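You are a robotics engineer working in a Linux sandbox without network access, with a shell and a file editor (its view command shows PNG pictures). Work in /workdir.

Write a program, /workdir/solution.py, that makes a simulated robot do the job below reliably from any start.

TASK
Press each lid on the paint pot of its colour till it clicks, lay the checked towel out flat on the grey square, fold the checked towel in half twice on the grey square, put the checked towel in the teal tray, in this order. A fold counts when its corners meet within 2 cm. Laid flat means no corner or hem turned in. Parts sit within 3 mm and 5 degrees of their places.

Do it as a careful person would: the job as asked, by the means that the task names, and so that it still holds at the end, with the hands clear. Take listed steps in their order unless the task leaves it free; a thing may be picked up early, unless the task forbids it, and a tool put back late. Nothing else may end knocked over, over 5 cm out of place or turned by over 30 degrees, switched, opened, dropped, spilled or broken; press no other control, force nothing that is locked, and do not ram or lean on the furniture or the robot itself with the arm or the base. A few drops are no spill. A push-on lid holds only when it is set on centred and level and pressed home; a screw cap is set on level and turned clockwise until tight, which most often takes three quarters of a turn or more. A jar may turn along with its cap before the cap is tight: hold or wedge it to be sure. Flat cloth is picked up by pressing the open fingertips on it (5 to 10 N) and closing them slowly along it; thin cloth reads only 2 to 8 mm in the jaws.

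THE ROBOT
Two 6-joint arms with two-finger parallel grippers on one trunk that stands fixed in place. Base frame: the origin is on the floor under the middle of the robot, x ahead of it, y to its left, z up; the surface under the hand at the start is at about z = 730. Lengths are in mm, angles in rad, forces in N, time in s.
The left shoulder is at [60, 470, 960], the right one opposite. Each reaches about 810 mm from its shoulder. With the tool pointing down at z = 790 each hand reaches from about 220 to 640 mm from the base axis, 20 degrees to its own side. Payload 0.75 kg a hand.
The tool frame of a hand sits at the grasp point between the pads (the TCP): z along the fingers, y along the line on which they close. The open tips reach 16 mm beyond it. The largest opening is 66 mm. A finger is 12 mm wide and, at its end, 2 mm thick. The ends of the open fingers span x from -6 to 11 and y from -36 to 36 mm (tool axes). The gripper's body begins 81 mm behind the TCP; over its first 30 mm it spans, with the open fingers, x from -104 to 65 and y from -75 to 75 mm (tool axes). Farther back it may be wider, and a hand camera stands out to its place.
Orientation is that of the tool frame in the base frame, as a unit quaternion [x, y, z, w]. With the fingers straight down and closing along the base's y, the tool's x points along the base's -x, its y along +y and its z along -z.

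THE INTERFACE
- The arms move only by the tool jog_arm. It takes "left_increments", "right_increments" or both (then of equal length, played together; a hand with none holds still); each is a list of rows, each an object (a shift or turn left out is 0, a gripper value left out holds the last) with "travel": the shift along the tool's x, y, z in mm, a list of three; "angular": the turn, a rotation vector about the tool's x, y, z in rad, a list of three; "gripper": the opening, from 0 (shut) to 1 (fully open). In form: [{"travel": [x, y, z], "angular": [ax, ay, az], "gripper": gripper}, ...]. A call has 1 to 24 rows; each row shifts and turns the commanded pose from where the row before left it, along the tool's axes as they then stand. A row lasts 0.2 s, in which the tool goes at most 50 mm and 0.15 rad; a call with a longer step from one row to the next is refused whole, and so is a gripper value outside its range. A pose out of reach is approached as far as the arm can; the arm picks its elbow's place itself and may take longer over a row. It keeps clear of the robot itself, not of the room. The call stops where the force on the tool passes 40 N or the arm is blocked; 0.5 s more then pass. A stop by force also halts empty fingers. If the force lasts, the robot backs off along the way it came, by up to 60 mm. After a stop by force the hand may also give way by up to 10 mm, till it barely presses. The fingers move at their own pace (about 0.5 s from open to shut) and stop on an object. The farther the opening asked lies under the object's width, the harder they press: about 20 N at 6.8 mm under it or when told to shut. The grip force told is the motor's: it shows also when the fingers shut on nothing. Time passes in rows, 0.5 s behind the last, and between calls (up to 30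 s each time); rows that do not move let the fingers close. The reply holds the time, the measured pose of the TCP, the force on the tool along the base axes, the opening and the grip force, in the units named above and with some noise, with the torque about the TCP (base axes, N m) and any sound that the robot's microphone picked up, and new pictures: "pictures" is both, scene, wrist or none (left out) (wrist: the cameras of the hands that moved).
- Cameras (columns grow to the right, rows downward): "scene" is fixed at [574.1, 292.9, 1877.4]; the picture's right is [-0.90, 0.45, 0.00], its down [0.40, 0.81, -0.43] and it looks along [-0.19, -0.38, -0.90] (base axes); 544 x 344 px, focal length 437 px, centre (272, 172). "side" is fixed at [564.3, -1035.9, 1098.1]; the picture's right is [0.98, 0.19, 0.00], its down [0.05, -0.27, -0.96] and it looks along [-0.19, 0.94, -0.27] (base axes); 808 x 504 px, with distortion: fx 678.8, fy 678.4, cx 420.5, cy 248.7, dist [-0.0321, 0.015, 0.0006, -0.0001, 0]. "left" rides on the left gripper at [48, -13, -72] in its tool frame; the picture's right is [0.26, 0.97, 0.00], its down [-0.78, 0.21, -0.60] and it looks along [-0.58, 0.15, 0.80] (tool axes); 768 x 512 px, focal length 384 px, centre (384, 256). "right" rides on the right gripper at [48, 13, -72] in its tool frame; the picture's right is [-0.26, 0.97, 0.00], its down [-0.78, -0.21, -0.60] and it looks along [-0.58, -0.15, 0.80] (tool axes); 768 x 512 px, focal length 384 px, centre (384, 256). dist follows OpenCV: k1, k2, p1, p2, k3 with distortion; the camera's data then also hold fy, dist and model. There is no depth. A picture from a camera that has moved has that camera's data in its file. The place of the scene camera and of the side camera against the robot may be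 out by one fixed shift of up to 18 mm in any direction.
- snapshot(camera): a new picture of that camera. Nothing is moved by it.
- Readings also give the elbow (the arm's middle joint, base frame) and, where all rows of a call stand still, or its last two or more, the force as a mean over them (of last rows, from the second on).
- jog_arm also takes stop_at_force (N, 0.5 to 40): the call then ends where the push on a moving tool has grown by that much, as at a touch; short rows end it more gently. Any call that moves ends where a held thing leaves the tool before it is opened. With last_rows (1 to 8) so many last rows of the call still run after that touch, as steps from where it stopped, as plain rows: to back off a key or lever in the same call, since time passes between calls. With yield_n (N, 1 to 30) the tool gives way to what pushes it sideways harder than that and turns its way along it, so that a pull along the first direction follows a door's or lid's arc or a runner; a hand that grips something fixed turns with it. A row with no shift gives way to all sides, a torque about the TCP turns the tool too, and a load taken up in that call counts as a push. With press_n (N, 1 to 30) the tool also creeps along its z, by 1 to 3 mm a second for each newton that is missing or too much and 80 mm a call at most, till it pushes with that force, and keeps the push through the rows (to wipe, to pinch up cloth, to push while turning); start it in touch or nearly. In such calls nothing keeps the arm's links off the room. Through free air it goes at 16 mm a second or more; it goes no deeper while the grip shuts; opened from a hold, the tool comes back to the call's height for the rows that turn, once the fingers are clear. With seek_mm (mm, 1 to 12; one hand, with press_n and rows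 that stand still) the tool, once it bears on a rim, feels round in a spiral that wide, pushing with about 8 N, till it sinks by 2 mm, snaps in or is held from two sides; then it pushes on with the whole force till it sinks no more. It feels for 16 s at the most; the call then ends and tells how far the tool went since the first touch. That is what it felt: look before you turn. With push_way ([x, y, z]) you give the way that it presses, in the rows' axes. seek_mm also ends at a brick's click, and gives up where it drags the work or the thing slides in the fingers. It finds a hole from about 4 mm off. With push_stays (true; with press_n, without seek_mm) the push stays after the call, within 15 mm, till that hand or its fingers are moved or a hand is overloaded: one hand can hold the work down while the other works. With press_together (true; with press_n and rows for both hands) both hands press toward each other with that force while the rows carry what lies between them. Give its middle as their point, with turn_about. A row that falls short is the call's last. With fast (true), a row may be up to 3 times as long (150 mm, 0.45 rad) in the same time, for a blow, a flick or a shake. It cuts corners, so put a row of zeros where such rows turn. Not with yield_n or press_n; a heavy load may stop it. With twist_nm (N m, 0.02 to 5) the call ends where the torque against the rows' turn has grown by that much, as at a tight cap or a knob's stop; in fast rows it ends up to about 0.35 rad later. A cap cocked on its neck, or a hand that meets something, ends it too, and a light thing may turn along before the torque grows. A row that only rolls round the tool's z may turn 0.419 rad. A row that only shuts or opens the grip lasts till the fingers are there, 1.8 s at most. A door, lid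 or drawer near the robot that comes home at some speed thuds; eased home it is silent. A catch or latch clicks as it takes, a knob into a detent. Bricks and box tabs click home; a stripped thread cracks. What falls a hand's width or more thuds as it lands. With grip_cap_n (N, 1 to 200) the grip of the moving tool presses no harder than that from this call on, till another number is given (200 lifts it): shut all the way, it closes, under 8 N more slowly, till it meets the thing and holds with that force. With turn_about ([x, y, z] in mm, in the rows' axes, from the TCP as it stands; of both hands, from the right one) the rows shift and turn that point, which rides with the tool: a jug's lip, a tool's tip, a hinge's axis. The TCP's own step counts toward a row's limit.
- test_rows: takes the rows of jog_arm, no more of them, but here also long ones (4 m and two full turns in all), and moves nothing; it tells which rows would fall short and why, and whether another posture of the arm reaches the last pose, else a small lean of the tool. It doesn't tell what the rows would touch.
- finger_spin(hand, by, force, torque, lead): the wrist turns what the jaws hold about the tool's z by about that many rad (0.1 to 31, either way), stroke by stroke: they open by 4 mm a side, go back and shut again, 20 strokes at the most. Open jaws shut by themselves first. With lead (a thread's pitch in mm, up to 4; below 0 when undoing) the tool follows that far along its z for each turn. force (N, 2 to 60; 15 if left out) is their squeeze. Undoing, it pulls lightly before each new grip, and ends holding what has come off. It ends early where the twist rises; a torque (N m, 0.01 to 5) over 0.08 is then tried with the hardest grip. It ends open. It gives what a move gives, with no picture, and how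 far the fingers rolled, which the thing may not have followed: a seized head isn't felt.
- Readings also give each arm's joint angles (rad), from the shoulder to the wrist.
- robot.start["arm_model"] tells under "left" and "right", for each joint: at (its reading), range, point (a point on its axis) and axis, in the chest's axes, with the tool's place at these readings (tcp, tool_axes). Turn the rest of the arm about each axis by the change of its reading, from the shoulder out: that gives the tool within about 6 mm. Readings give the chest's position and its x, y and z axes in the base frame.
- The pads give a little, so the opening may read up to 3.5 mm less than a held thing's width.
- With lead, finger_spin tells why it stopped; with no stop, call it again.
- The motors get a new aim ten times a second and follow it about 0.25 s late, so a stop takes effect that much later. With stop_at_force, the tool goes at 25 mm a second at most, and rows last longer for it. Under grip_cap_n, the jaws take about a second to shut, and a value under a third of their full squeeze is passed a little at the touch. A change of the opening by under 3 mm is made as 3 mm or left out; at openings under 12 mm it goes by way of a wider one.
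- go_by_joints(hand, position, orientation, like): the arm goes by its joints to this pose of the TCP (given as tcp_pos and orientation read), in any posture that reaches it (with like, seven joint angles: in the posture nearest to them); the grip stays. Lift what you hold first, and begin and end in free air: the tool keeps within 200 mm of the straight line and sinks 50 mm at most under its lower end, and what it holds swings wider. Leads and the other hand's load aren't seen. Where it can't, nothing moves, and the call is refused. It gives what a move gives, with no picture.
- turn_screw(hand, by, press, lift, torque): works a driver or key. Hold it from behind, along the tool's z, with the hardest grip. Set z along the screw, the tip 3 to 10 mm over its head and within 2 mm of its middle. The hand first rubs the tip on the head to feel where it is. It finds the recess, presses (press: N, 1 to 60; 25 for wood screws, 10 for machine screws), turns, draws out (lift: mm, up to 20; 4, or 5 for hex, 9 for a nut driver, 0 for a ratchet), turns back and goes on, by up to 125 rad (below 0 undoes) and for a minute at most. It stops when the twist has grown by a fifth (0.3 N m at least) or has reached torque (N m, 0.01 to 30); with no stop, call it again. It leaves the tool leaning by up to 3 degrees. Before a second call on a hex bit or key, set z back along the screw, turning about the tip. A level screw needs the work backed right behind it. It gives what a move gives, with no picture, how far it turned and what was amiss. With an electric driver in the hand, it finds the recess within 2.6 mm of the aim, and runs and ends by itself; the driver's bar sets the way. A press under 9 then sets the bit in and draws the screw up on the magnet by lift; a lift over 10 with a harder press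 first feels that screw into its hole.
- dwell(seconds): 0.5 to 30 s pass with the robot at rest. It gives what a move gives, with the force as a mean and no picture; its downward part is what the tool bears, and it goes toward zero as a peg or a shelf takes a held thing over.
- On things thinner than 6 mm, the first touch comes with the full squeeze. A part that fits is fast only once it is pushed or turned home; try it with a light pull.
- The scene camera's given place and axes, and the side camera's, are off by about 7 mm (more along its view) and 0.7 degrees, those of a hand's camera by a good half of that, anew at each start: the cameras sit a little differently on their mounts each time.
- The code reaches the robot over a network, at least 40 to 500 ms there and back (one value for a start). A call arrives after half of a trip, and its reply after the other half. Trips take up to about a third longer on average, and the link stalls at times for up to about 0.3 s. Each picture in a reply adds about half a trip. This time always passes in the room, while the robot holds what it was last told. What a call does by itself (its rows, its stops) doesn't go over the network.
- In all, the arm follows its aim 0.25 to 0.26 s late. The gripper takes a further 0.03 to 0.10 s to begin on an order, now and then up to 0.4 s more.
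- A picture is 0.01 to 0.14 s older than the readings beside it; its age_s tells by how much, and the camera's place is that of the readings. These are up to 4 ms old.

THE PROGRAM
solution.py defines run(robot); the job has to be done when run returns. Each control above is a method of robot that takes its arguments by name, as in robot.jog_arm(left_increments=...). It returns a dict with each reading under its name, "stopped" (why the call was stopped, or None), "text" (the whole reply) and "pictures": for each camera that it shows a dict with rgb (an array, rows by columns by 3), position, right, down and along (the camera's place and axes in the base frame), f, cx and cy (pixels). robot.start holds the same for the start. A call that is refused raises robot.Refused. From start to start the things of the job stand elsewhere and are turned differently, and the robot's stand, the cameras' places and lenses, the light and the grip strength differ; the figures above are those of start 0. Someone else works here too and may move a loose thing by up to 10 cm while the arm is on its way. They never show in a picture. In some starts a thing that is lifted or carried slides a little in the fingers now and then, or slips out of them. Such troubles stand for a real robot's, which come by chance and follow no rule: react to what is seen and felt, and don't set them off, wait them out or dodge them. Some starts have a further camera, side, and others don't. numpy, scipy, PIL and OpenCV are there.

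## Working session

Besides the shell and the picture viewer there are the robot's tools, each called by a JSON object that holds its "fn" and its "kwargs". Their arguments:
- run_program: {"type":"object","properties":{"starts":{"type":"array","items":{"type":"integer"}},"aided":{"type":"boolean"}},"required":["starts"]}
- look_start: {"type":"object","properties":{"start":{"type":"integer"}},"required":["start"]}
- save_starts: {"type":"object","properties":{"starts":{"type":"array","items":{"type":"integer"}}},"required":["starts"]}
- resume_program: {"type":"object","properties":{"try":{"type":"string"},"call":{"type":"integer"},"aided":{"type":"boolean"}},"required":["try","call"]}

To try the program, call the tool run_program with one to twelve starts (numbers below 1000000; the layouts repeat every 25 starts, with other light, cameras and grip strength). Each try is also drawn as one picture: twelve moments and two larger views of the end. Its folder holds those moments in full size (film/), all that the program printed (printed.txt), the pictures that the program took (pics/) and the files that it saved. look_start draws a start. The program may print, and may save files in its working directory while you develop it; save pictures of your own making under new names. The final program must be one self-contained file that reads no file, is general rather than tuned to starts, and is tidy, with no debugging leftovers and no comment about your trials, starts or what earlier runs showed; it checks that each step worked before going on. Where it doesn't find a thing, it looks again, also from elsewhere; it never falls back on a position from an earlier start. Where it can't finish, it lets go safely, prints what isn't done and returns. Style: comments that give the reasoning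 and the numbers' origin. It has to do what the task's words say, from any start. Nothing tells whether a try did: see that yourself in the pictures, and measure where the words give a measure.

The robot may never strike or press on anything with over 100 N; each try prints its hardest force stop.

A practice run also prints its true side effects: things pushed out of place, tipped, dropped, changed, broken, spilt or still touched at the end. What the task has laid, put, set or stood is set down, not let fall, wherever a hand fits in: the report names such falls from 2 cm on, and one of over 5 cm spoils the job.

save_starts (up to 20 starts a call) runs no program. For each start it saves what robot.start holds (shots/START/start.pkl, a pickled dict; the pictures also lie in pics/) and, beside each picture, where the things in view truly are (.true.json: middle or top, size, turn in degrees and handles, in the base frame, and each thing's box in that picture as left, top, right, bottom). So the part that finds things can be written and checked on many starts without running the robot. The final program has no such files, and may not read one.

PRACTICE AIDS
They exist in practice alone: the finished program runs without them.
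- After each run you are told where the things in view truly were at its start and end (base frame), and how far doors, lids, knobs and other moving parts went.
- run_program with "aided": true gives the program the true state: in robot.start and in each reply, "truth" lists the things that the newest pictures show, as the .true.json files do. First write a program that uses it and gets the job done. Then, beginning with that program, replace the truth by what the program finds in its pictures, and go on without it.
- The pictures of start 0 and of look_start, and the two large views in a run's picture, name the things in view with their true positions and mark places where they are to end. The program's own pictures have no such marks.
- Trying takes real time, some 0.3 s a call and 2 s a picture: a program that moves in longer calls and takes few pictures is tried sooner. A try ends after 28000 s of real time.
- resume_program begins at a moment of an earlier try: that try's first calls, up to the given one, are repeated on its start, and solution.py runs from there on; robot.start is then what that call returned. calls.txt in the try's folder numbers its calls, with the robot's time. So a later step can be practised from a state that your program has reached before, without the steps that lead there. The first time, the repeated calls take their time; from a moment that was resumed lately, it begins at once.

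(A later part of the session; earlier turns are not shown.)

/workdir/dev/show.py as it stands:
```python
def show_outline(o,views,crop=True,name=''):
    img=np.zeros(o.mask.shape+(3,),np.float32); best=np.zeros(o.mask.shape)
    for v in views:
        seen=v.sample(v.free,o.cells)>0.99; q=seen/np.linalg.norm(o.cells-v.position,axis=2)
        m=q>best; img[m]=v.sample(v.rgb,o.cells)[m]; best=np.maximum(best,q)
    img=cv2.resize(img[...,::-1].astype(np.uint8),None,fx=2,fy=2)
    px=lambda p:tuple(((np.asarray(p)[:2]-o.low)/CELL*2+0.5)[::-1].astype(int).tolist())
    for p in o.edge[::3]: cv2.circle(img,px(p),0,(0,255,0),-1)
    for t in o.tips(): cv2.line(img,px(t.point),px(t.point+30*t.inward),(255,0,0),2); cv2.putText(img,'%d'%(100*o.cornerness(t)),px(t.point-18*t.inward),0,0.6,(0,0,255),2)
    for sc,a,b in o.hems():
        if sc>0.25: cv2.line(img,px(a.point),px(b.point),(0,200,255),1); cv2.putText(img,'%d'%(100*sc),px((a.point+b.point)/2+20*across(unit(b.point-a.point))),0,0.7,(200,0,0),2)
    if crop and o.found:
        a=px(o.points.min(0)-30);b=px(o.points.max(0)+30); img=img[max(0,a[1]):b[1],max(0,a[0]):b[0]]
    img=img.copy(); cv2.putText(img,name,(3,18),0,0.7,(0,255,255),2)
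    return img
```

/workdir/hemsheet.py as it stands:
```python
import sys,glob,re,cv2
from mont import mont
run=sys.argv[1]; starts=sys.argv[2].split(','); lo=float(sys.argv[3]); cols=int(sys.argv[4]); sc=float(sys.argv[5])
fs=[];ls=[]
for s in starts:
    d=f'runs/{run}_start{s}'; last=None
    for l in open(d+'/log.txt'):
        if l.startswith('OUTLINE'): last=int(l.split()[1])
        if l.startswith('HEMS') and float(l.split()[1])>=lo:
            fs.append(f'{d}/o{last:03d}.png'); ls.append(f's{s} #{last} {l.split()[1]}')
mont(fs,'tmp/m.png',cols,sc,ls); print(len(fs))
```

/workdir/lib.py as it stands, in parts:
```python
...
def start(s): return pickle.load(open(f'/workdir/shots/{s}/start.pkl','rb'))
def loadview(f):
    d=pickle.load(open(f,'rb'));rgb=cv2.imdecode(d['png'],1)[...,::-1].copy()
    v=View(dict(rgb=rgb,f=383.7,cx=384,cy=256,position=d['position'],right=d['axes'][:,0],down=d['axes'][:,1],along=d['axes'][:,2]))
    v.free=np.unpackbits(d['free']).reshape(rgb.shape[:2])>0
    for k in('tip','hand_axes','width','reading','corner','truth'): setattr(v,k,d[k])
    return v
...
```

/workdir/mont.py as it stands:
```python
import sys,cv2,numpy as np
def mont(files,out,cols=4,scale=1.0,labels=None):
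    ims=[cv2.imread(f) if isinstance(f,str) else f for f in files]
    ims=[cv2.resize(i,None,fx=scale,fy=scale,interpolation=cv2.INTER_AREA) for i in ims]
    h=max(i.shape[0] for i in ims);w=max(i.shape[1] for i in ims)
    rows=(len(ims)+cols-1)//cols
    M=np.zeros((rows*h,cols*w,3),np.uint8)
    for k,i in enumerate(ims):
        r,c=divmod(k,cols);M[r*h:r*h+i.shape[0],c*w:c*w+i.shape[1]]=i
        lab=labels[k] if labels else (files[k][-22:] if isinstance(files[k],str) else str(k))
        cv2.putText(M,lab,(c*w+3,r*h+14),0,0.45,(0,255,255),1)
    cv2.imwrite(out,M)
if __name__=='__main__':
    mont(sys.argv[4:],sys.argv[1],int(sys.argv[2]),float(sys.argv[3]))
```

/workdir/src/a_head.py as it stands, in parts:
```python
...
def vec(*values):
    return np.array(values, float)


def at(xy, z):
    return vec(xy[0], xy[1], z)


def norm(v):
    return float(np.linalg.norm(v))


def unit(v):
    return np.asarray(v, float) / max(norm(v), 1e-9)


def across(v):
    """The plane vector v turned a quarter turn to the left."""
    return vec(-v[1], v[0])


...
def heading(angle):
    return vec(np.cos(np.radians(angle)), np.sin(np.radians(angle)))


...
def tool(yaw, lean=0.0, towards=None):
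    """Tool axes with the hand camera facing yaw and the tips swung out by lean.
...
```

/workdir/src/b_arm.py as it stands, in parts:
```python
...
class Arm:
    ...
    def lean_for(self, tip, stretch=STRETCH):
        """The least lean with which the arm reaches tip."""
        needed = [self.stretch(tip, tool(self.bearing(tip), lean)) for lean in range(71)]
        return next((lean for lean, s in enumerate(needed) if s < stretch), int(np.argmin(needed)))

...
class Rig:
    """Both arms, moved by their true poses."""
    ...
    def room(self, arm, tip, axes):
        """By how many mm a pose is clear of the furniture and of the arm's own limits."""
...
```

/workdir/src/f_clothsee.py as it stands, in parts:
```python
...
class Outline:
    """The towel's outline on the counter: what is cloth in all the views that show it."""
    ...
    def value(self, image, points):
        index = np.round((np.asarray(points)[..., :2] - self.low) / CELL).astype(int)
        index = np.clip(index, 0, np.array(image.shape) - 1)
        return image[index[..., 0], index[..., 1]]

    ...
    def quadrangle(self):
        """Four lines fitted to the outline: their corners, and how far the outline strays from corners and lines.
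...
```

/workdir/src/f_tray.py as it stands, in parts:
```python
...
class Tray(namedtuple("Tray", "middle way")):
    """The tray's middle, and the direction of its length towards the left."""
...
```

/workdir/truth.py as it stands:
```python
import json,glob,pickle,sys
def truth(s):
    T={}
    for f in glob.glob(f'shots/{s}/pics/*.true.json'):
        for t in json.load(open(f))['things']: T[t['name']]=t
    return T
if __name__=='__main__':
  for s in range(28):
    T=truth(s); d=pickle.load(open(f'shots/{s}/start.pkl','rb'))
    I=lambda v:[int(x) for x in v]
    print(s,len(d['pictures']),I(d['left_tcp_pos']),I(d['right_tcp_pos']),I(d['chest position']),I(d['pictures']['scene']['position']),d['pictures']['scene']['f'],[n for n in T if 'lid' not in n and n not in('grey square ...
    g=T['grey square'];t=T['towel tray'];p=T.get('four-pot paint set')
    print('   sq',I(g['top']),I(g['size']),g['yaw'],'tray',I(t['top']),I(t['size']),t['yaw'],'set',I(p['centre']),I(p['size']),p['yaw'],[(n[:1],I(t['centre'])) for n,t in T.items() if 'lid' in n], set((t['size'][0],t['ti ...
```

View /workdir/tmp/m.png

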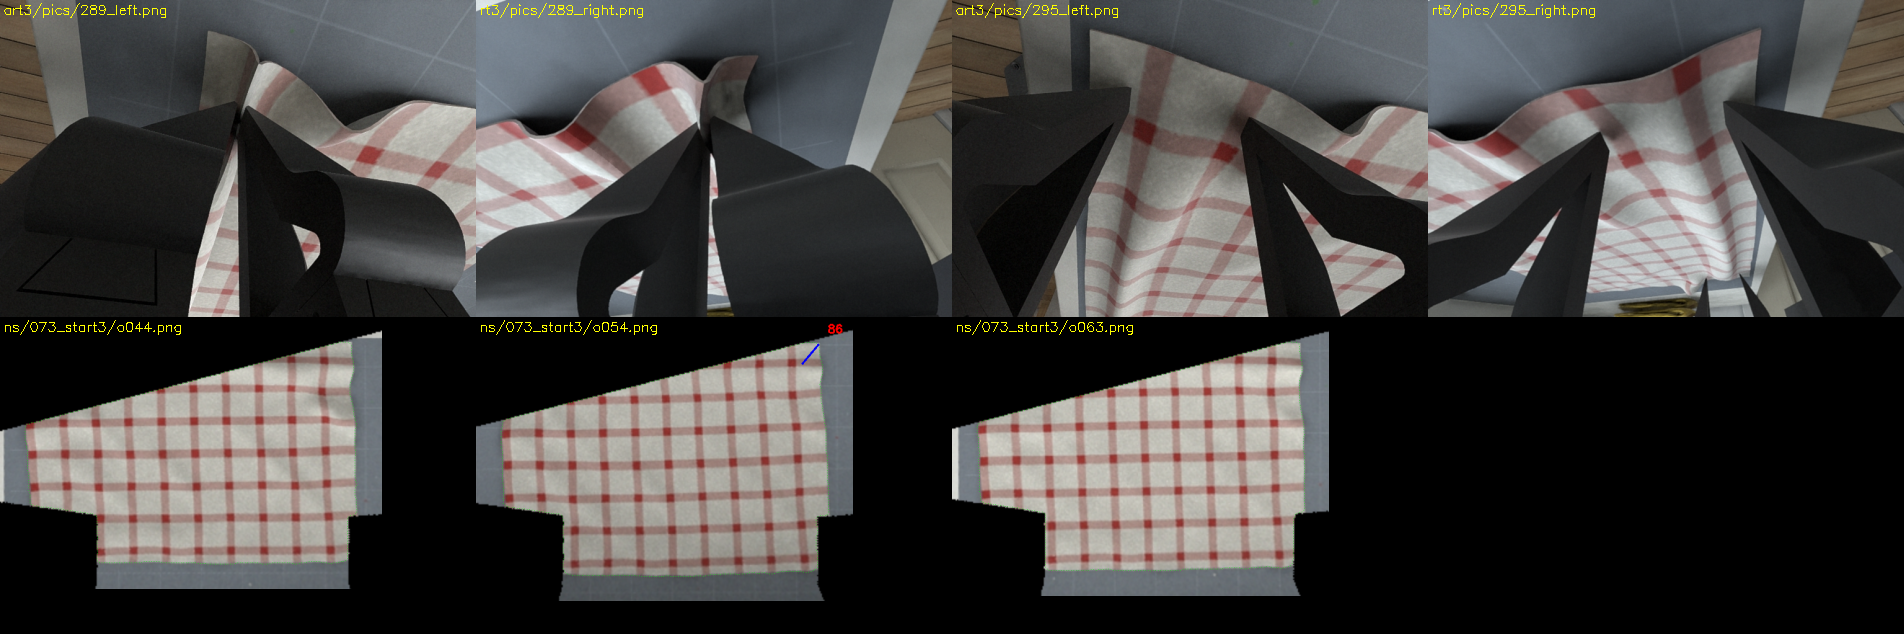

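```bash
cd /workdir; python3 hemsheet.py 070 19,23 0 8 0.5; for s in 19 23; do echo == $s; grep -E "HEMS|PINCH|TAUT|TOWEL (drawn|hem)|STOP|short|reach" runs/070_start$s/log.txt | grep -v set_on | sed -e 's/\(\.[0-9]\)[0-9]\{2,\}/\1/g' -e 's/, /,/g' -e 's/edges.*//' -e 's/TOWEL//' -e 's/PINCH//' | cut -c1-105; done | head -120
```

```text
22
== 19
#72 run/let_go r t=138/246 [ 267.5 -296.8  734.1] roll -0.1 lean 0 F [-1  0  2] w 33.1 32.1 STOP  the for
HEMS 0.28 [0.0,0.02] []
 left [ 44.6 -46. ] twist 45 2.5 17.0
#135  drawn [[84,538,1],[125,381,1],[51,113,2],[64,244,1]] 0.41 773.0 
HEMS 0.41 [0.2,0.03] []
 left [ 70.  155.8] twist 0 2.5 17.0
#157  drawn [[168,91,1],[127,210,1],[93,550,26],[110,352,1]] 0.42 767.0 
 right [152.8 136. ] twist -30 2.7 17.2
TAUT 436 [11.1 10.   8.6 10.  11.8 14.5 17.6]
HEMS 0.49 [0.02,0.32] []
 left [126.2 195.1] twist 0 0.0 22.4
 left [133.4 182.6] twist 0 2.2 17.2
#214  drawn [[188,407,14],[117,541,47],[189,205,1],[87,316,2]] 0.38 778.0 
HEMS 0.37 [0.05,0.19] []
 left [156.6 233.9] twist 0 2.9 15.6
#240  drawn [[17,121,8],[38,191,21],[111,547,34],[101,350,2]] 0.37 764.0 
 right [ 42.8 163.3] twist 15 2.7 17.2
TAUT 438 [ 9.5 11.3  9.4  9.7  8.7  8.7 10.  11.5 13.8 17.8]
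#264 show_ears/carry/shift r t=487/1196 [440.  103.2 757.2] roll -4.3 lean 42 F [-4 -2  2] w 2.5 17.0  ri
#264 show_ears/carry/shift l t=487/1196 [459.7 521.3 749.6] roll -0.3 lean 0 F [-4 -3  2] w 2.9 14.7  rig
#267 show_ears/smooth_down/press r t=492/1218 [442.8 101.5 753.4] roll -4.8 lean 42 F [2 2 1] w 2.5 17.6 
HEMS 0.45 [0.84,0.14] []
 left [136.9 193.9] twist 0 0.0 13.9
 left [143.8 182.9] twist 0 2.3 17.0
#300  drawn [[123,365,5],[99,527,58],[54,241,1],[144,119,1]] 0.49 788.0 
HEMS 0.54 [0.01] []
 left [150.3 163.8] twist 0 2.2 16.9
#326  drawn [[63,194,4],[102,96,13],[162,386,1],[90,546,16]] 0.48 773.0 
 right [110. 146.] twist 0 2.3 16.8
TAUT 431 [ 9.5  8.8  8.7  9.7  9.3 11.2 13.3 16.9]
HEMS 0.56 [0.09,0.71] []
 left [112.1 225.2] twist 0 2.3 16.8
#378  drawn [[93,552,48],[187,411,1],[227,350,1],[140,195,17]] 0.37 778.0 
HEMS 0.37 [0.17] []
 left [115.1 232.9] twist 0 2.5 15.7
#404  drawn [[62,147,1],[59,119,1],[127,496,1],[140,500,1]] 0.41 780.0 
 right [ 58.1 161.9] twist 15 4.9 17.0
TAUT 381 [10.4  8.4 11.  12.7 16.8]
#423 show_ears/carry/shift r t=782/2090 [443.2 103.1 759.2] roll -5.0 lean 43 F [0 2 1] w 4.7 15.9  right
#423 show_ears/carry/shift l t=782/2090 [457.4 465.  750.2] roll -0.6 lean 1 F [-3 -1  2] w 1.8 17.0  rig
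#426 show_ears/smooth_down/press r t=786/2103 [442.8 102.3 754.3] roll -5.1 lean 43 F [0 0 1] w 4.7 15.8 
HEMS 0.48 [0.31,0.25,0.47,0.09] [0.69]
 left [185.5 371.5] twist 0 2.2 17.5
 right [118.2 117.4] twist 0 2.3 16.9
TAUT 386 [ 9.   9.5  8.4 10.   9.6  9.3  7.5  8.1 10.9 10.8 13.4 18.2]
#467  hem [[141,23,282],[183,158,139],[163,417,250],[164,356,157]] 0.23 1054.0 
HEMS 0.47 [0.22] []
#490 take/pinch/caught l t=895/2400 [403.  225.6 743. ] roll -0.1 lean 1 F [-1  1 -2] w 0.0 25.8 STOP  th
 left [179.6 206.8] twist 0 0.0 25.8
 left [190.7 208.9] twist 0 2.0 17.0
#505  drawn [[64,390,1],[111,541,46],[28,220,5],[96,125,10]] 0.44 781.0 
 right [ 88.7 174.4] twist -15 2.2 17.0
TAUT 413 [10.4  8.8  9.1  9.7  9.2 10.9 11.3 14.7 17.3]
HEMS 0.56 [0.52,0.09] []
 left [130.8 351.3] twist 0 3.1 16.6
#556  drawn [[94,552,32],[38,386,1],[-2,285,12],[8,190,1]] 0.36 774.0 
#562 take/pinch/touch r t=1033/2791 [272.9 236.5 774.5] roll 0.6 lean 49 F [ 1 -7  3] w 50.0 0.0  right h
#563 take/pinch/touch r t=1034/2793 [273.  236.6 774.5] roll 0.6 lean 49 F [ 1 -6  4] w 50.0 0.2  right h
#564 pinch/touch/press r t=1035/2796 [273.1 236.7 774.4] roll 0.6 lean 49 F [ 1 -7  4] w 50.0 0.0  right 
#565 take/pinch/press r t=1038/2803 [274.5 236.3 772.3] roll 0.6 lean 49 F [ 1 -4  3] w 0.0 19.6  right h
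 right [ 49.2 217.7] twist 30 0.0 19.5
#570 take/pinch/touch r t=1049/2841 [275.  239.9 761.6] roll -0.0 lean 49 F [-1 -8  3] w 50.9 0.0  right 
#571 take/pinch/touch r t=1050/2844 [274.9 240.  761.4] roll 0.0 lean 49 F [-1 -6  3] w 50.9 0.0  right h
#572 pinch/touch/press r t=1051/2846 [275.  240.4 761.7] roll 0.0 lean 49 F [ 0 -5  2] w 50.9 0.0  right 
#573 take/pinch/press r t=1053/2855 [275.2 241.9 762.8] roll -0.0 lean 49 F [ 0 -2  2] w 0.0 5.5  right h
 right [ 51.1 223. ] twist 30 0.0 5.1
#578 take/pinch/touch r t=1064/2889 [282.1 248.4 761. ] roll 0.3 lean 50 F [1 2 0] w 51.1 0.0  right hand
#579 take/pinch/touch r t=1066/2892 [280.7 245.2 752.5] roll 0.3 lean 50 F [0 3 0] w 51.1 0.1  right hand
#580 pinch/touch/press r t=1067/2895 [280.7 244.4 750.3] roll 0.3 lean 50 F [1 4 0] w 51.1 0.0  right han
#581 take/pinch/press r t=1070/2902 [279.8 242.4 746.5] roll 0.2 lean 49 F [0 2 0] w 0.0 4.4  right hand 
 right [ 57.  222.8] twist 30 0.0 4.4
== 23
HEMS 0.25 [0.0] []
 left [ 26.3 -63.7] twist 0 3.5 17.6
#118  drawn [[103,471,34],[70,413,3],[135,65,8],[87,114,7]] 0.32 777.0 
 right [ 26.2 152.3] twist 30 3.0 16.5
TAUT 338 [10.5 10.1 10.5 10.3 13.5 14.6 24.2]
#139 show_ears/carry/shift r t=284/757 [439.9 111.  749.7] roll -18.4 lean 38 F [1 2 2] w 3.0 17.0  right
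#139 show_ears/carry/shift l t=284/757 [454.3 432.7 741.9] roll 0.3 lean 0 F [-4 -1  2] w 3.2 17.1  right
#142 show_ears/smooth_down/press r t=289/795 [440.2 109.2 744. ] roll -18.2 lean 38 F [0 0 3] w 3.0 17.0 
HEMS 0.28 [0.47] [0.58]
 left [146.4 283.2] twist 0 3.2 16.7
 right [137.2  21.6] twist -15 5.2 16.3
TAUT 299 [11.2 12.5 14.  17.1 19.5]
#174  hem [[199,421,318],[153,371,279],[155,38,248],[164,72,250]] 0.22 1063.0 
HEMS 0.34 [0.35,0.33,0.7] [0.83]
 left [ 74.5 342.4] twist 0 4.0 16.4
 right [49.4 54.7] twist 0 6.0 15.6
TAUT 311 [10.5 13.8 17.4 22.5]
#214  hem [[156,439,310],[158,399,275],[163,41,240],[183,70,251]] 0.2 1058.0 
HEMS 0.31 [0.0,0.57,0.63] [0.65,0.73]
 left [101.5 365.7] twist 0 10.5 15.1
#239 draw_out/carry/shift l t=473/1455 [381.2 288.1 976. ] roll 12.9 lean 14 F [ 1  0 -2] w 0.0 6.8 STOP 
#240  drawn [[67,203,31],[34,399,1],[111,48,3],[132,92,5]] 0.29 790.0 
HEMS 0.28 [0.53,0.7] [0.6,0.8]
 left [ 56.1 360.4] twist 0 2.5 17.4
 right [ 79.1 121. ] twist -15 5.0 15.2
TAUT 273 [12.4 16.3 13.6 18.  21.6]
#273  hem [[207,253,116],[154,366,278],[165,0,248],[182,29,267]] 0.23 1059.0 
HEMS 0.48 [0.23,0.23,0.26,0.07,0.19,0.75,0.67] [0.9,0.83]
 left [ 72.8 330.1] twist 0 2.5 17.4
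 right [44.6 36.9] twist 0 5.8 17.3
TAUT 341 [ 8.5  9.4  9.3 10.9 14.9 19.5]
#315  hem [[157,277,150],[155,412,287],[183,23,264],[198,58,276]] 0.19 1072.0 
HEMS 0.43 [0.42] [0.58]
 left [86.5 57.9] twist 0 2.5 16.9
#346  drawn [[127,93,1],[108,17,1],[77,346,1],[77,461,3]] 0.5 768.0 
HEMS 0.52 [0.62,0.47,0.46] [0.78,0.58,0.57]
 left [ 99.5 419.9] twist 0 2.5 16.6
 right [ 31.7 103.1] twist 0 4.5 17.2
TAUT 359 [ 8.1  8.1  9.   8.8 11.5 12.7 21.5]
#381  hem [[179,53,212],[162,-5,214],[181,362,137],[148,429,292]] 0.15 1058.0 
HEMS 0.53 [0.43,0.47] [0.51,0.61]
 left [ 55.9 409.2] twist 0 2.5 16.9
 right [56.  81.4] twist -30 3.5 17.3
TAUT 361 [ 8.3  8.5  7.8  9.1  9.7 13.3 17. ]
#424  hem [[143,63,224],[176,28,222],[191,363,160],[145,418,312]] 0.2 1047.0 
HEMS 0.54 [0.6,0.52] [0.7,0.63]
 left [56.6 65. ] twist 0 3.8 13.6
```

View /workdir/tmp/m.png

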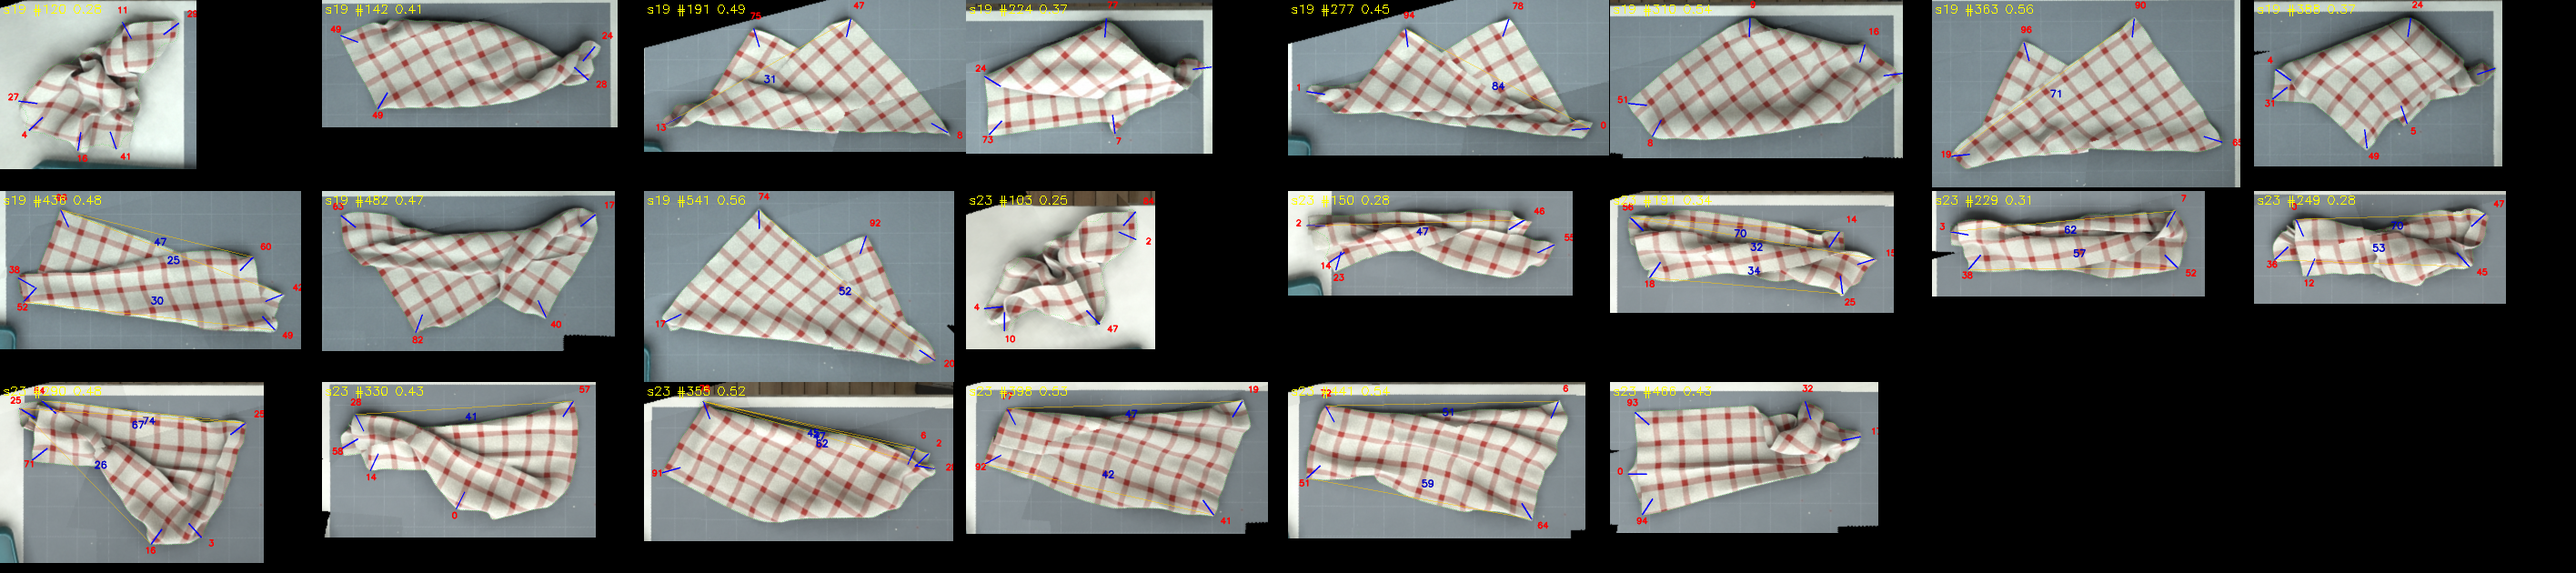

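```bash
cd /workdir; cat lib.py | head -40; cat > tmp/reach.py <<'EOF'
import pickle,sys,types
sys.path.insert(0,'/workdir')
exec(''.join(open(f'/workdir/src/{n}.py').read() for n in ('a_head','b_arm')))
d=pickle.load(open('/workdir/shots/3/start.pkl','rb'))
rig=Rig(types.SimpleNamespace(start=d)); rig.corner=vec(230,15); R=rig.right
print(R.shoulder,np.degrees(R.range).round())
for dist in range(560,780,15):
    out=[]
    for h in (0,40,130,245):
        tip=at(R.shoulder[:2]+dist*heading(58),730+h); l=R.lean_for(tip)
        rooms=[(round(rig.room(R,tip,tool(58,k))),k) for k in range(0,70,2)]
        lv=[(round(rig.room(R,tip,tool(90,k))),k) for k in range(0,70,2)]
        out.append((l,max(rooms),max(lv)))
    print(dist,out)
EOF
python3 tmp/reach.py; grep -h "out of reach" runs/070_start*/log.txt | sed 's/.*out of reach, approached as far as the arm can//' | sed 's/row [0-9]*//g' | cut -c1-80 | sort | uniq -c | sort -rn | head
```

```text
import glob,pickle,os,numpy as np,cv2
for _p in sorted(glob.glob('/workdir/src/*.py')): exec(compile(open(_p).read(),_p,'exec'))
np.set_printoptions(precision=1,suppress=True,linewidth=220)
say=print
def trace(*a): pass
from mont import mont
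from truth import truth
def start(s): return pickle.load(open(f'/workdir/shots/{s}/start.pkl','rb'))
def loadview(f):
    d=pickle.load(open(f,'rb'));rgb=cv2.imdecode(d['png'],1)[...,::-1].copy()
    v=View(dict(rgb=rgb,f=383.7,cx=384,cy=256,position=d['position'],right=d['axes'][:,0],down=d['axes'][:,1],along=d['axes'][:,2]))
    v.free=np.unpackbits(d['free']).reshape(rgb.shape[:2])>0
    for k in('tip','hand_axes','width','reading','corner','truth'): setattr(v,k,d[k])
    return v
exec(open('/workdir/dev/show.py').read())

def outlines(run,key=None,nth=0):
    """(name, Outline) for each outline of a run, or the nth after each log line with key."""
    import re
    for d in sorted(glob.glob(f'/workdir/runs/{run}*')):
        if not os.path.exists(d+'/log.txt'): continue
        vs={int(re.search(r'v(\d+)_',f).group(1)):f for f in glob.glob(d+'/v*.pkl')}; looks=[]; want=-1 if key else 0
        for l in open(d+'/log.txt'):
            if key and re.search(key,l): want=nth
            if '/look ' in l:
                n=int(l.split()[0][1:]); looks=looks+[n] if 'view_of' in l else []
            if l.startswith('OUTLINE'):
                if want==0:
                    views=[loadview(vs[n]) for n in looks if n in vs]
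                    if views: o=Outline(views,views[0].corner); o.corner=views[0].corner; yield d[14:]+':'+l.split()[1],o
                if key: want-=1
                looks=[]
def sheet(ims,cols,f='/workdir/tmp/m.png',scale=1):
    ims=[cv2.resize(i,None,fx=scale,fy=scale,interpolation=cv2.INTER_AREA) for i in ims]; rows=[]
    for k in range(0,len(ims),cols):
        h=max(i.shape[0] for i in ims[k:k+cols]); rows.append(np.hstack([np.pad(i,((0,h-i.shape[0]),(0,4),(0,0))) for i in ims[k:k+cols]]))
    w=max(r.shape[1] for r in rows); cv2.imwrite(f,np.vstack([np.pad(r,((0,2),(0,w-r.shape[1]),(0,0))) for r in rows]))
[  60.1 -470.   959.8] [[-175.  175.]
 [-104.   70.]
 [   2.  178.]
 [-175.  175.]
 [-105.  126.]
 [-175.  175.]]
560 [(0, (38, 12), (38, 12)), (0, (49, 12), (48, 16)), (0, (62, 12), (62, 14)), (8, (67, 20), (67, 24))]
575 [(0, (35, 14), (34, 14)), (0, (46, 16), (46, 18)), (2, (61, 14), (59, 18)), (12, (62, 24), (64, 28))]
590 [(3, (32, 16), (30, 16)), (3, (45, 18), (44, 22)), (6, (57, 16), (57, 20)), (15, (61, 26), (61, 32))]
605 [(7, (29, 18), (26, 20)), (7, (41, 20), (41, 28)), (10, (56, 20), (55, 24)), (19, (56, 30), (58, 36))]
620 [(11, (26, 20), (23, 22)), (11, (40, 24), (39, 32)), (14, (52, 22), (52, 28)), (23, (55, 32), (55, 40))]
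635 [(15, (22, 22), (18, 24)), (15, (36, 26), (36, 38)), (18, (50, 26), (49, 34)), (26, (50, 34), (53, 42))]
650 [(20, (17, 26), (13, 28)), (19, (33, 30), (31, 40)), (22, (46, 30), (47, 38)), (30, (48, 38), (50, 48))]
665 [(24, (13, 28), (7, 32)), (24, (30, 34), (26, 44)), (26, (43, 32), (43, 44)), (34, (44, 40), (48, 52))]
680 [(28, (10, 30), (2, 34)), (28, (26, 38), (20, 46)), (30, (40, 36), (40, 50)), (38, (42, 44), (46, 56))]
695 [(33, (3, 34), (-11, 42)), (33, (23, 40), (14, 50)), (34, (36, 40), (35, 64)), (42, (37, 48), (44, 62))]
710 [(39, (-4, 38), (-100, 68)), (38, (19, 44), (7, 54)), (39, (32, 44), (28, 66)), (46, (34, 50), (41, 68))]
725 [(44, (-14, 44), (-100, 68)), (43, (14, 50), (-100, 68)), (44, (28, 46), (21, 66)), (51, (32, 54), (27, 68))]
740 [(51, (-100, 68), (-100, 68)), (49, (8, 54), (-100, 68)), (49, (24, 50), (12, 68)), (55, (27, 58), (12, 68))]
755 [(61, (-100, 68), (-100, 68)), (57, (1, 58), (-100, 68)), (55, (20, 56), (-100, 68)), (61, (23, 62), (-2, 68))]
770 [(70, (-100, 68), (-100, 68)), (69, (-100, 68), (-100, 68)), (62, (14, 60), (-100, 68)), (67, (18, 66), (-100, 68))]
     12 :  (: joint 2 at its end (1 is at the shoulder); short by 0.0 mm and 0.0 rad)
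      4 :  (: the arm would meet the robot's body; short by 0.0 mm and 0.0 rad)
      2 :  (: the arm would meet the robot's body; short by 7.0 mm and 0.0 rad)
      2 :  (: the arm would meet the robot's body; short by 5.0 mm and 0.0 rad)
      2 :  (: the arm would meet the robot's body; short by 4.0 mm and 0.0 rad)
      2 :  (: joint 2 at its end (1 is at the shoulder); short by 6.0 mm and 0.0 rad)
      2 :  (: joint 2 at its end (1 is at the shoulder); short by 4.0 mm and 0.017 rad)
      2 :  (: joint 2 at its end (1 is at the shoulder); short by 19.0 mm and 0.087 rad)
      2 :  (: joint 2 at its end (1 is at the shoulder); short by 16.0 mm and 0.087 rad)
      2 :  (: joint 2 at its end (1 is at the shoulder); short by 13.0 mm and 0.07 rad)
```

```bash
cd /workdir; python3 hemsheet.py 070 24,17,12,2 0 9 0.42; cat src/f_tray.py
```

```text
44
# ---------------------------------------------------------------- seeing the tray

TRAY, TRAY_RIM, TRAY_FLOOR = vec(215.0, 280.0), 25.0, 4.0  # its size, and heights over the counter


class Tray(namedtuple("Tray", "middle way")):
    """The tray's middle, and the direction of its length towards the left."""

    def outside(self, points):
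        """How far points lie outside the rim; negative inside it."""
        return np.max(abs((points[..., :2] - self.middle) @ np.array([across(self.way), self.way]).T) - TRAY / 2, -1)


def find_tray(view, corner):
    """The tray, or None; corner is the square's as this view has it.

    The rim's rectangle is placed to take in most teal and least else, so part of the tray may be hidden.
    """
    cell, low = 3.0, corner + (-60, -560)
    rgb, seen = view.from_above(low, corner + (SILL - 20, SQUARE[1]), cell, TABLE + TRAY_RIM - 5)  # the sill hides more
    hue, chroma = hue_chroma(rgb, view.white)
    teal = (abs(wrap(hue - 190)) < 16) & (chroma > 0.3 * (rgb / view.white).max(2)) & seen
    votes = (teal - 0.5 * (seen & ~teal)).astype(np.float32)
    offsets = cell * (np.indices((121, 121)).transpose(1, 2, 0) - 60)
    best = 0.25 * TRAY.prod() / cell ** 2, None
    for angle in range(0, 180, 2):
        way = heading(angle)
        inside = (abs(offsets @ way) < TRAY[1] / 2) & (abs(offsets @ across(way)) < TRAY[0] / 2)
        score = cv2.filter2D(votes, -1, inside.astype(np.float32), borderType=cv2.BORDER_CONSTANT)
        if score.max() > best[0]:
            best = score.max(), Tray(low + cell * vec(*np.unravel_index(score.argmax(), score.shape)), way)
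    return best[1]
```

View /workdir/tmp/m.png

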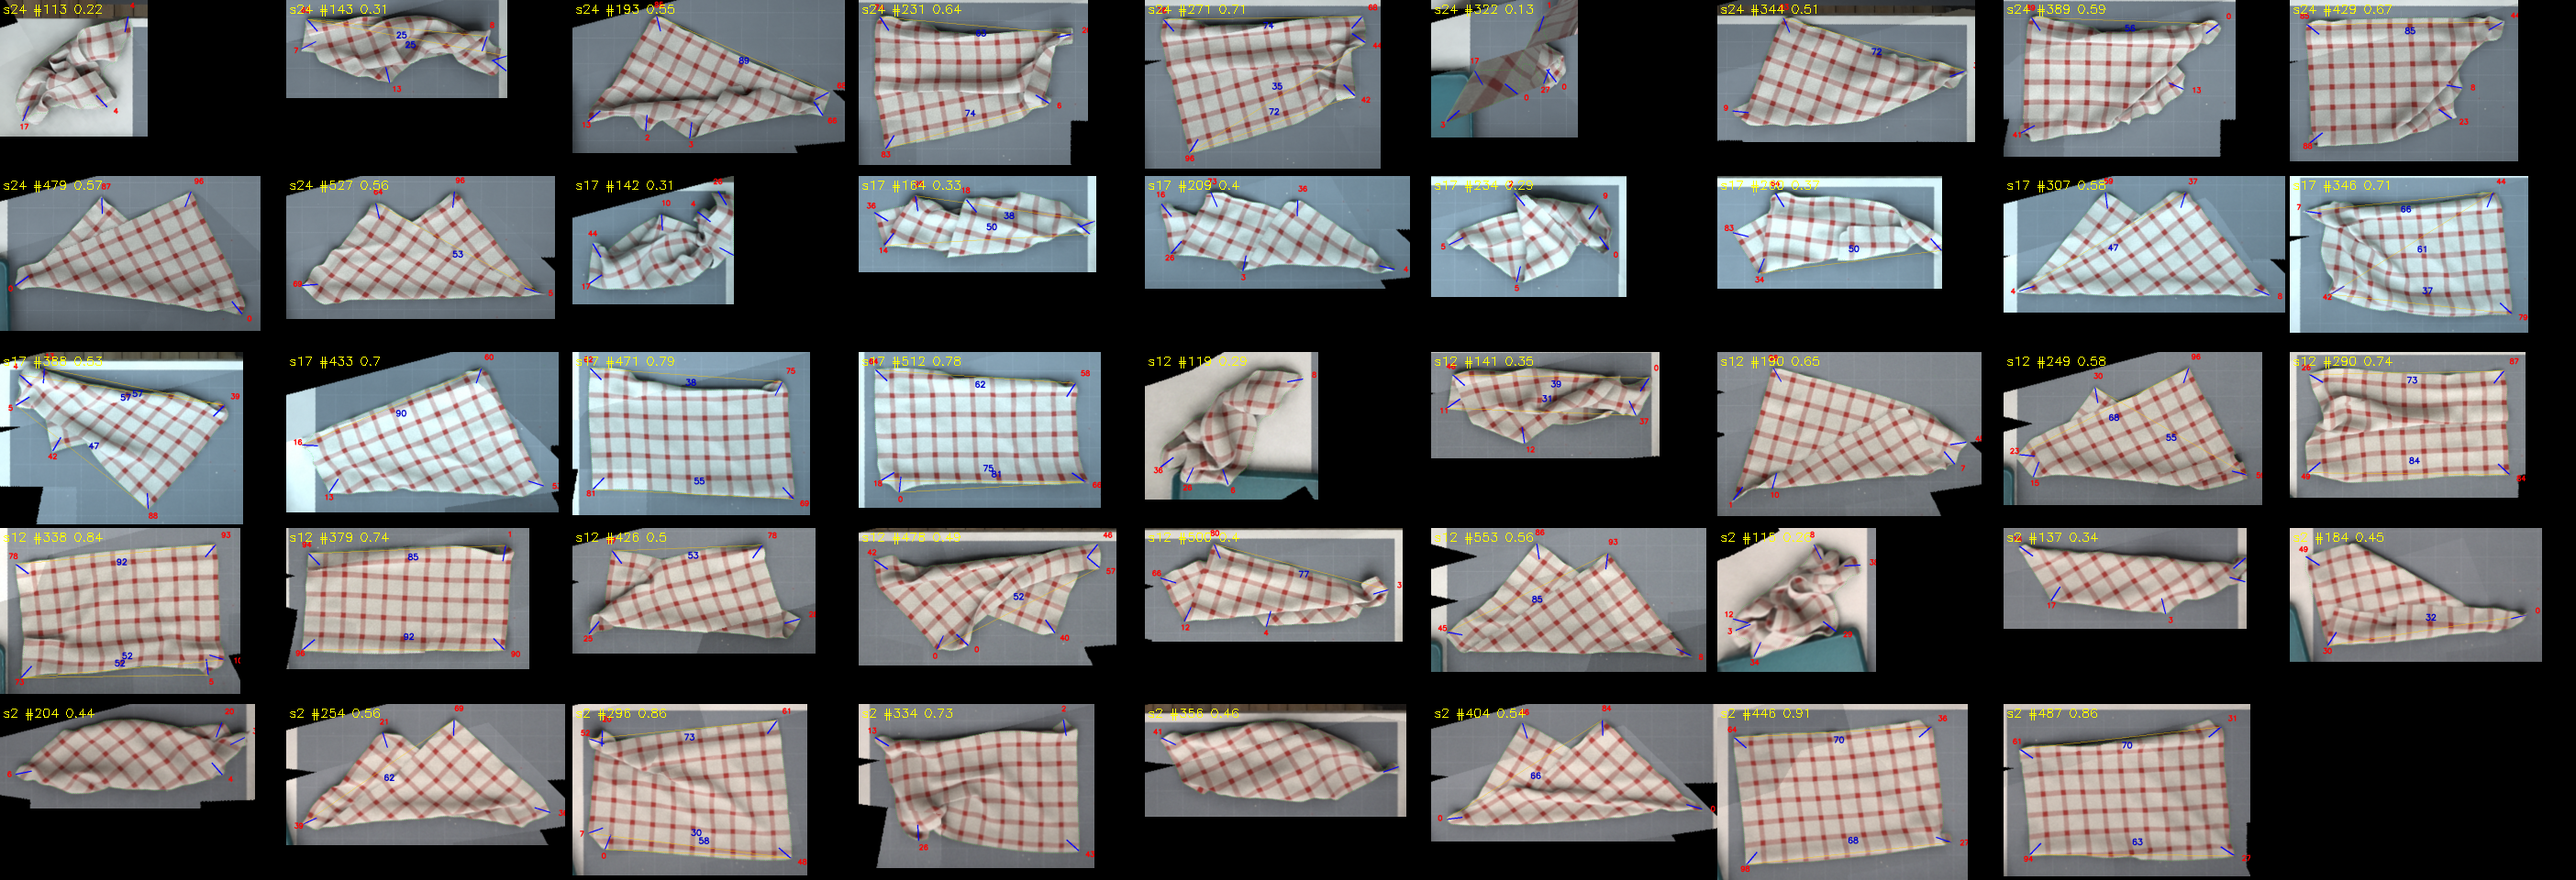

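```bash
cd /workdir; awk '/^#29[0-9] |^#3[0-2][0-9] /' runs/070_start24/log.txt | cut -c1-175 | tail -42 | head -36; grep -h TRAY runs/070_start*/log.txt | head -0; for s in 0 1 2 7 8 12 17 19 23 24; do echo -n "$s: "; grep TRAY runs/070_start$s/log.txt | tr '\n' ' '; echo; done
```

```text
#298 spread/show_ears/stretch r t=643/1517 [323.8  58.7 955.4] roll -6.6 lean 15 F [ 3 10  3] w 2.2 15.5 
#299 spread/show_ears/stretch l t=644/1521 [324.6 438.1 956.9] roll 0.6 lean 1 F [ 4 -1 -2] w 2.9 16.2 
#299 spread/show_ears/stretch r t=644/1521 [323.9  53.3 955.5] roll -6.6 lean 16 F [4 9 2] w 2.2 15.9 
#300 spread/show_ears/stretch l t=646/1525 [323.5 444.3 956.3] roll 0.5 lean 0 F [4 0 1] w 2.9 16.2 
#300 spread/show_ears/stretch r t=646/1525 [323.9  47.2 955.1] roll -6.6 lean 16 F [ 3 10  2] w 2.2 16.4 
#301 spread/show_ears/stretch l t=647/1530 [322.6 449.8 956.3] roll 0.5 lean 1 F [ 4 -1 -1] w 2.9 16.2 
#301 spread/show_ears/stretch r t=647/1530 [323.   41.5 956.5] roll -6.7 lean 16 F [4 9 1] w 2.2 15.9 
#302 spread/show_ears/stretch l t=648/1535 [322.6 455.4 956.1] roll 0.4 lean 0 F [ 2 -4 -1] w 2.9 15.9 
#302 spread/show_ears/stretch r t=648/1535 [322.7  35.3 955.9] roll -6.6 lean 16 F [4 9 1] w 2.2 16.2 
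#303 spread/show_ears/stretch l t=649/1544 [322.9 460.5 956.4] roll 0.4 lean 0 F [ 2 -4 -1] w 2.9 16.1 
#303 spread/show_ears/stretch r t=649/1544 [321.4  30.9 956.6] roll -6.5 lean 16 F [ 3 10  1] w 2.2 16.7 
#304 spread/show_ears/stretch l t=650/1553 [322.9 465.7 956.6] roll 0.4 lean 1 F [ 2 -6 -1] w 2.9 15.8 
#304 spread/show_ears/stretch r t=650/1553 [320.   26.8 956.7] roll -6.5 lean 16 F [ 4 11  1] w 2.2 16.4 
#305 show_ears/carry/shift r t=653/1567 [223.2  31.7 936.1] roll -0.2 lean 1 F [-3 -5 -2] w 2.2 16.2 
#305 show_ears/carry/shift l t=653/1567 [224.2 457.2 941.3] roll 0.3 lean 0 F [ 3 -3 -1] w 2.9 15.6 
#306 show_ears/carry/shift r t=656/1592 [396.4  35.5 862.1] roll -5.5 lean 11 F [-1  0  0] w 2.2 16.2 
#306 show_ears/carry/shift l t=656/1592 [394.6 453.9 860.8] roll -0.2 lean 0 F [-3 -1  1] w 2.9 16.0 
#307 show_ears/carry/shift r t=659/1620 [508.9  37.1 740.6] roll 0.5 lean 40 F [-8 -5  4] w 2.2 16.8 
#307 show_ears/carry/shift l t=659/1620 [509.  454.6 738.5] roll -0.4 lean 1 F [-4 -2  4] w 2.9 16.3 
#308 show_ears/smooth_down/press l t=660/1634 [510.5 454.8 738.1] roll -0.4 lean 0 F [-5 -1  6] w 2.9 16.1 
#309 show_ears/smooth_down/press l t=662/1646 [513.1 473.4 731.7] roll -0.3 lean 0 F [-9 -8 10] w 48.8 0.0 
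#310 show_ears/smooth_down/press r t=664/1652 [509.4  38.9 739.7] roll 0.4 lean 40 F [-6 -3  5] w 2.2 15.9 
#311 show_ears/smooth_down/press r t=666/1660 [504.7  18.  735.1] roll 0.4 lean 41 F [ 7 10  4] w 49.9 0.0 
#312 show_ears/smooth_down/withdraw l t=668/1666 [511.8 486.7 798.8] roll -0.6 lean 1 F [ 0 -1 -3] w 49.8 0.0 
#312 show_ears/smooth_down/withdraw r t=668/1666 [511.    7.1 804.2] roll 0.2 lean 40 F [ 7  5 -2] w 49.9 0.1 
#313 TOWEL step0 [[266, 564, 58], [102, 376, 1], [320, 99, 8], [106, 233, 1]] 0.54 805.0 edges [255.9 353.2 253.4 372. ]
#314 find/park/travel r t=672/1680 [ 295.8 -368.2  982.2] roll 0.6 lean 1 F [2 2 0] w 65.9 0.0 
#315 outline/view_of/travel l t=676/1695 [ 309.9  192.3 1090.9] roll 1.4 lean 1 F [-3  2 -3] w 65.8 0.0 
#316 outline/view_of/look l t=677/1700 [ 310.2  190.1 1091.9] roll 1.4 lean 1 F [-2  3 -2] w 65.8 0.1 
#317 outline/view_of/travel l t=679/1706 [ 388.4  101.  1072.8] roll -9.7 lean 14 F [-4  4 -3] w 65.8 0.1 
#318 outline/view_of/look l t=680/1711 [ 389.3  100.2 1073.9] roll -9.8 lean 15 F [-3  4 -3] w 65.8 0.2 
#319 outline/view_of/travel l t=682/1720 [ 473.9    7.5 1001. ] roll -23.1 lean 34 F [-3  3 -1] w 65.8 0.0 
#320 outline/view_of/look l t=683/1723 [ 474.7    6.3 1000.1] roll -23.4 lean 35 F [-3  4 -2] w 65.8 0.0 
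#321 outline/view_of/travel l t=687/1726 [ 182.4  182.8 1100.5] roll -0.7 lean 1 F [ 1 -4  2] w 65.8 0.1 
#322 outline/view_of/look l t=688/1728 [ 180.4  183.5 1100. ] roll -0.7 lean 1 F [ 2 -4  3] w 65.8 0.0 
#323 outline/view_of/travel l t=694/1736 [480.  112.6 887.8] roll -0.8 lean 1 F [0 0 2] w 65.8 0.1 
0: TRAY [ 390. -179.] 90.0 TRAY [ 390. -179.] 90.0 
1: TRAY [ 390. -176.] 90.0 
2: TRAY [ 357. -125.] 104.0 
7: TRAY [369. -83.] 94.0 TRAY [369. -83.] 94.0 
8: TRAY [ 396. -188.] 90.0 
12: TRAY [ 372. -122.] 88.0 
17: TRAY [ 396. -215.] 88.0 TRAY [ 381. -212.] 92.0 
19: TRAY [ 360. -107.] 86.0 
23: TRAY [ 351. -137.] 102.0 
24: TRAY [ 342. -107.] 90.0 
```

```bash
cd /workdir; grep -h "robot's body" runs/070_start*/log.txt | cut -c1-75 | head; python3 - <<'EOF'
import re
s=open('lib.py').read()
s=s.replace("if views: o=Outline(views,views[0].corner); o.corner","if views: o=Outline(views,views[0].corner,tray); o.corner")
s=s.replace("            if key and re.search(key,l): want=nth\n","            if key and re.search(key,l): want=nth\n            if l.startswith('STATE'): corner=np.array(eval(l.split(' ',2)[2])['corner'])\n            if l.startswith('TRAY'): n=[float(x) for x in re.findall(r'-?\\d+\\.?\\d*',l)]; tray=Tray(corner+n[:2],heading(n[2]))\n")
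s+='''
def at_hems(run,pick=None):
    """(name, Outline, line) for the outline before each HEMS line."""
    import re
    for d in sorted(glob.glob(f'/workdir/runs/{run}*')):
        vs={int(re.search(r'v(\\d+)_',f).group(1)):f for f in glob.glob(d+'/v*.pkl')}; looks=[]
        for l in open(d+'/log.txt'):
            if l.startswith('STATE'): corner=np.array(eval(l.split(' ',2)[2])['corner'])
            if l.startswith('TRAY'): n=[float(x) for x in re.findall(r'-?\\d+\\.?\\d*',l)]; tray=Tray(corner+n[:2],heading(n[2]))
            if '/look ' in l:
                n=int(l.split()[0][1:]); looks=looks+[n] if 'view_of' in l else []
            if l.startswith('OUTLINE'): last,looks=looks,[]; name=d[14:].replace('_start','s')+':'+l.split()[1]
            if l.startswith('HEMS') and (pick is None or pick(name,l)):
                views=[loadview(vs[n]) for n in last if n in vs]; o=Outline(views,corner,tray); o.corner=corner; o.tray=tray; yield name,o,l
'''
open('lib.py','w').write(s)
EOF
cat > tmp/prof.py <<'EOF'
import sys; sys.path.insert(0,'/workdir')
from lib import *
for name,o,l in at_hems('070',lambda n,l:n in('070s1:518','070s0:316','070s8:268','070s2:446','070s1:226')):
    C=o.quadrangle()[0]; print(name)
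    for k in range(4):
        a,b=C[k],C[(k+1)%4]; way=unit(b-a); L=norm(b-a)
        pts=[]
        for s in np.arange(40,L-40,3):
            p=a+s*way; d=np.arange(-20,40,1.); m=o.value(o.mask,p+d[:,None]*across(way)); e=d[m.argmax()]
            pts.append(o.value(o.stripes,p+(e+np.arange(0,66,3.))[:,None]*across(way)))
        print(k,int(L),' '.join('%d'%min(9,10*v) for v in np.mean(pts,0)))
EOF
python3 tmp/prof.py
```

```text
#305 lay_by_hem/smooth_down/press l t=642/1515 [244.4 302.4 734.5] roll -0.
#307 lay_by_hem/smooth_down/press r t=645/1527 [264.3 -19.9 733.3] roll -0.
#385 lay_by_hem/smooth_down/press l t=801/1958 [246.5 309.  731. ] roll -0.
#387 lay_by_hem/smooth_down/press r t=804/1967 [263.8 -15.6 733.9] roll -0.
#562 take/pinch/touch r t=1033/2791 [272.9 236.5 774.5] roll 0.6 lean 49 F 
#563 take/pinch/touch r t=1034/2793 [273.  236.6 774.5] roll 0.6 lean 49 F 
#564 pinch/touch/press r t=1035/2796 [273.1 236.7 774.4] roll 0.6 lean 49 F
#565 take/pinch/press r t=1038/2803 [274.5 236.3 772.3] roll 0.6 lean 49 F 
#570 take/pinch/touch r t=1049/2841 [275.  239.9 761.6] roll -0.0 lean 49 F
#571 take/pinch/touch r t=1050/2844 [274.9 240.  761.4] roll 0.0 lean 49 F 
070s0:316
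0 395 0 1 2 2 2 2 3 9 9 8 3 2 2 2 2 2 4 8 9 6 3 2
1 270 2 9 9 8 2 2 2 2 2 2 2 2 3 5 9 9 7 2 2 2 2 2
2 388 0 1 2 2 8 9 8 2 2 2 2 2 2 2 3 3 3 8 9 8 4 2
3 250 0 1 1 1 1 1 1 1 1 2 5 9 9 4 2 2 2 2 2 1 1 2
070s1:226
0 380 0 2 2 3 9 9 8 3 2 2 2 2 2 3 3 3 8 8 8 3 2 2
1 279 1 9 9 9 2 2 2 2 2 2 2 2 2 3 9 9 9 3 2 2 2 2
2 391 0 1 2 2 2 2 3 9 9 9 4 2 2 2 2 2 2 2 2 3 8 9
3 260 0 1 2 2 2 2 3 3 4 3 6 7 7 3 2 2 2 2 3 4 4 5
070s1:518
0 394 0 2 2 2 9 9 8 3 2 2 2 2 2 2 2 2 6 9 8 7 2 2
1 264 0 1 9 9 7 2 2 2 2 2 2 2 2 3 6 9 9 5 2 2 1 2
2 398 0 1 2 2 2 2 3 9 9 8 3 2 2 2 2 2 2 2 2 2 9 9
3 277 0 1 2 1 1 1 1 2 1 3 8 9 9 5 2 2 2 2 2 2 2 2
070s2:446
0 390 0 1 2 3 9 9 9 3 2 2 2 2 2 2 2 2 4 9 9 8 3 2
1 256 0 2 2 2 2 2 2 2 2 2 5 9 9 7 3 2 2 2 2 2 2 2
2 390 1 3 2 2 2 2 2 2 2 2 2 4 5 8 9 8 5 2 2 2 2 2
3 245 1 9 9 7 3 2 2 2 3 3 3 4 4 5 9 8 7 3 2 3 2 2
070s8:268
0 397 0 2 2 2 2 2 2 8 9 9 3 2 1 2 2 2 1 1 2 2 9 9
1 244 0 0 9 9 9 2 2 2 2 2 2 2 2 2 4 9 9 8 3 2 2 2
2 395 0 1 2 3 7 6 5 3 3 4 4 4 4 3 3 3 5 7 6 5 3 3
3 281 0 1 1 2 2 2 2 2 2 3 5 9 8 6 3 2 2 2 2 2 2 2
```

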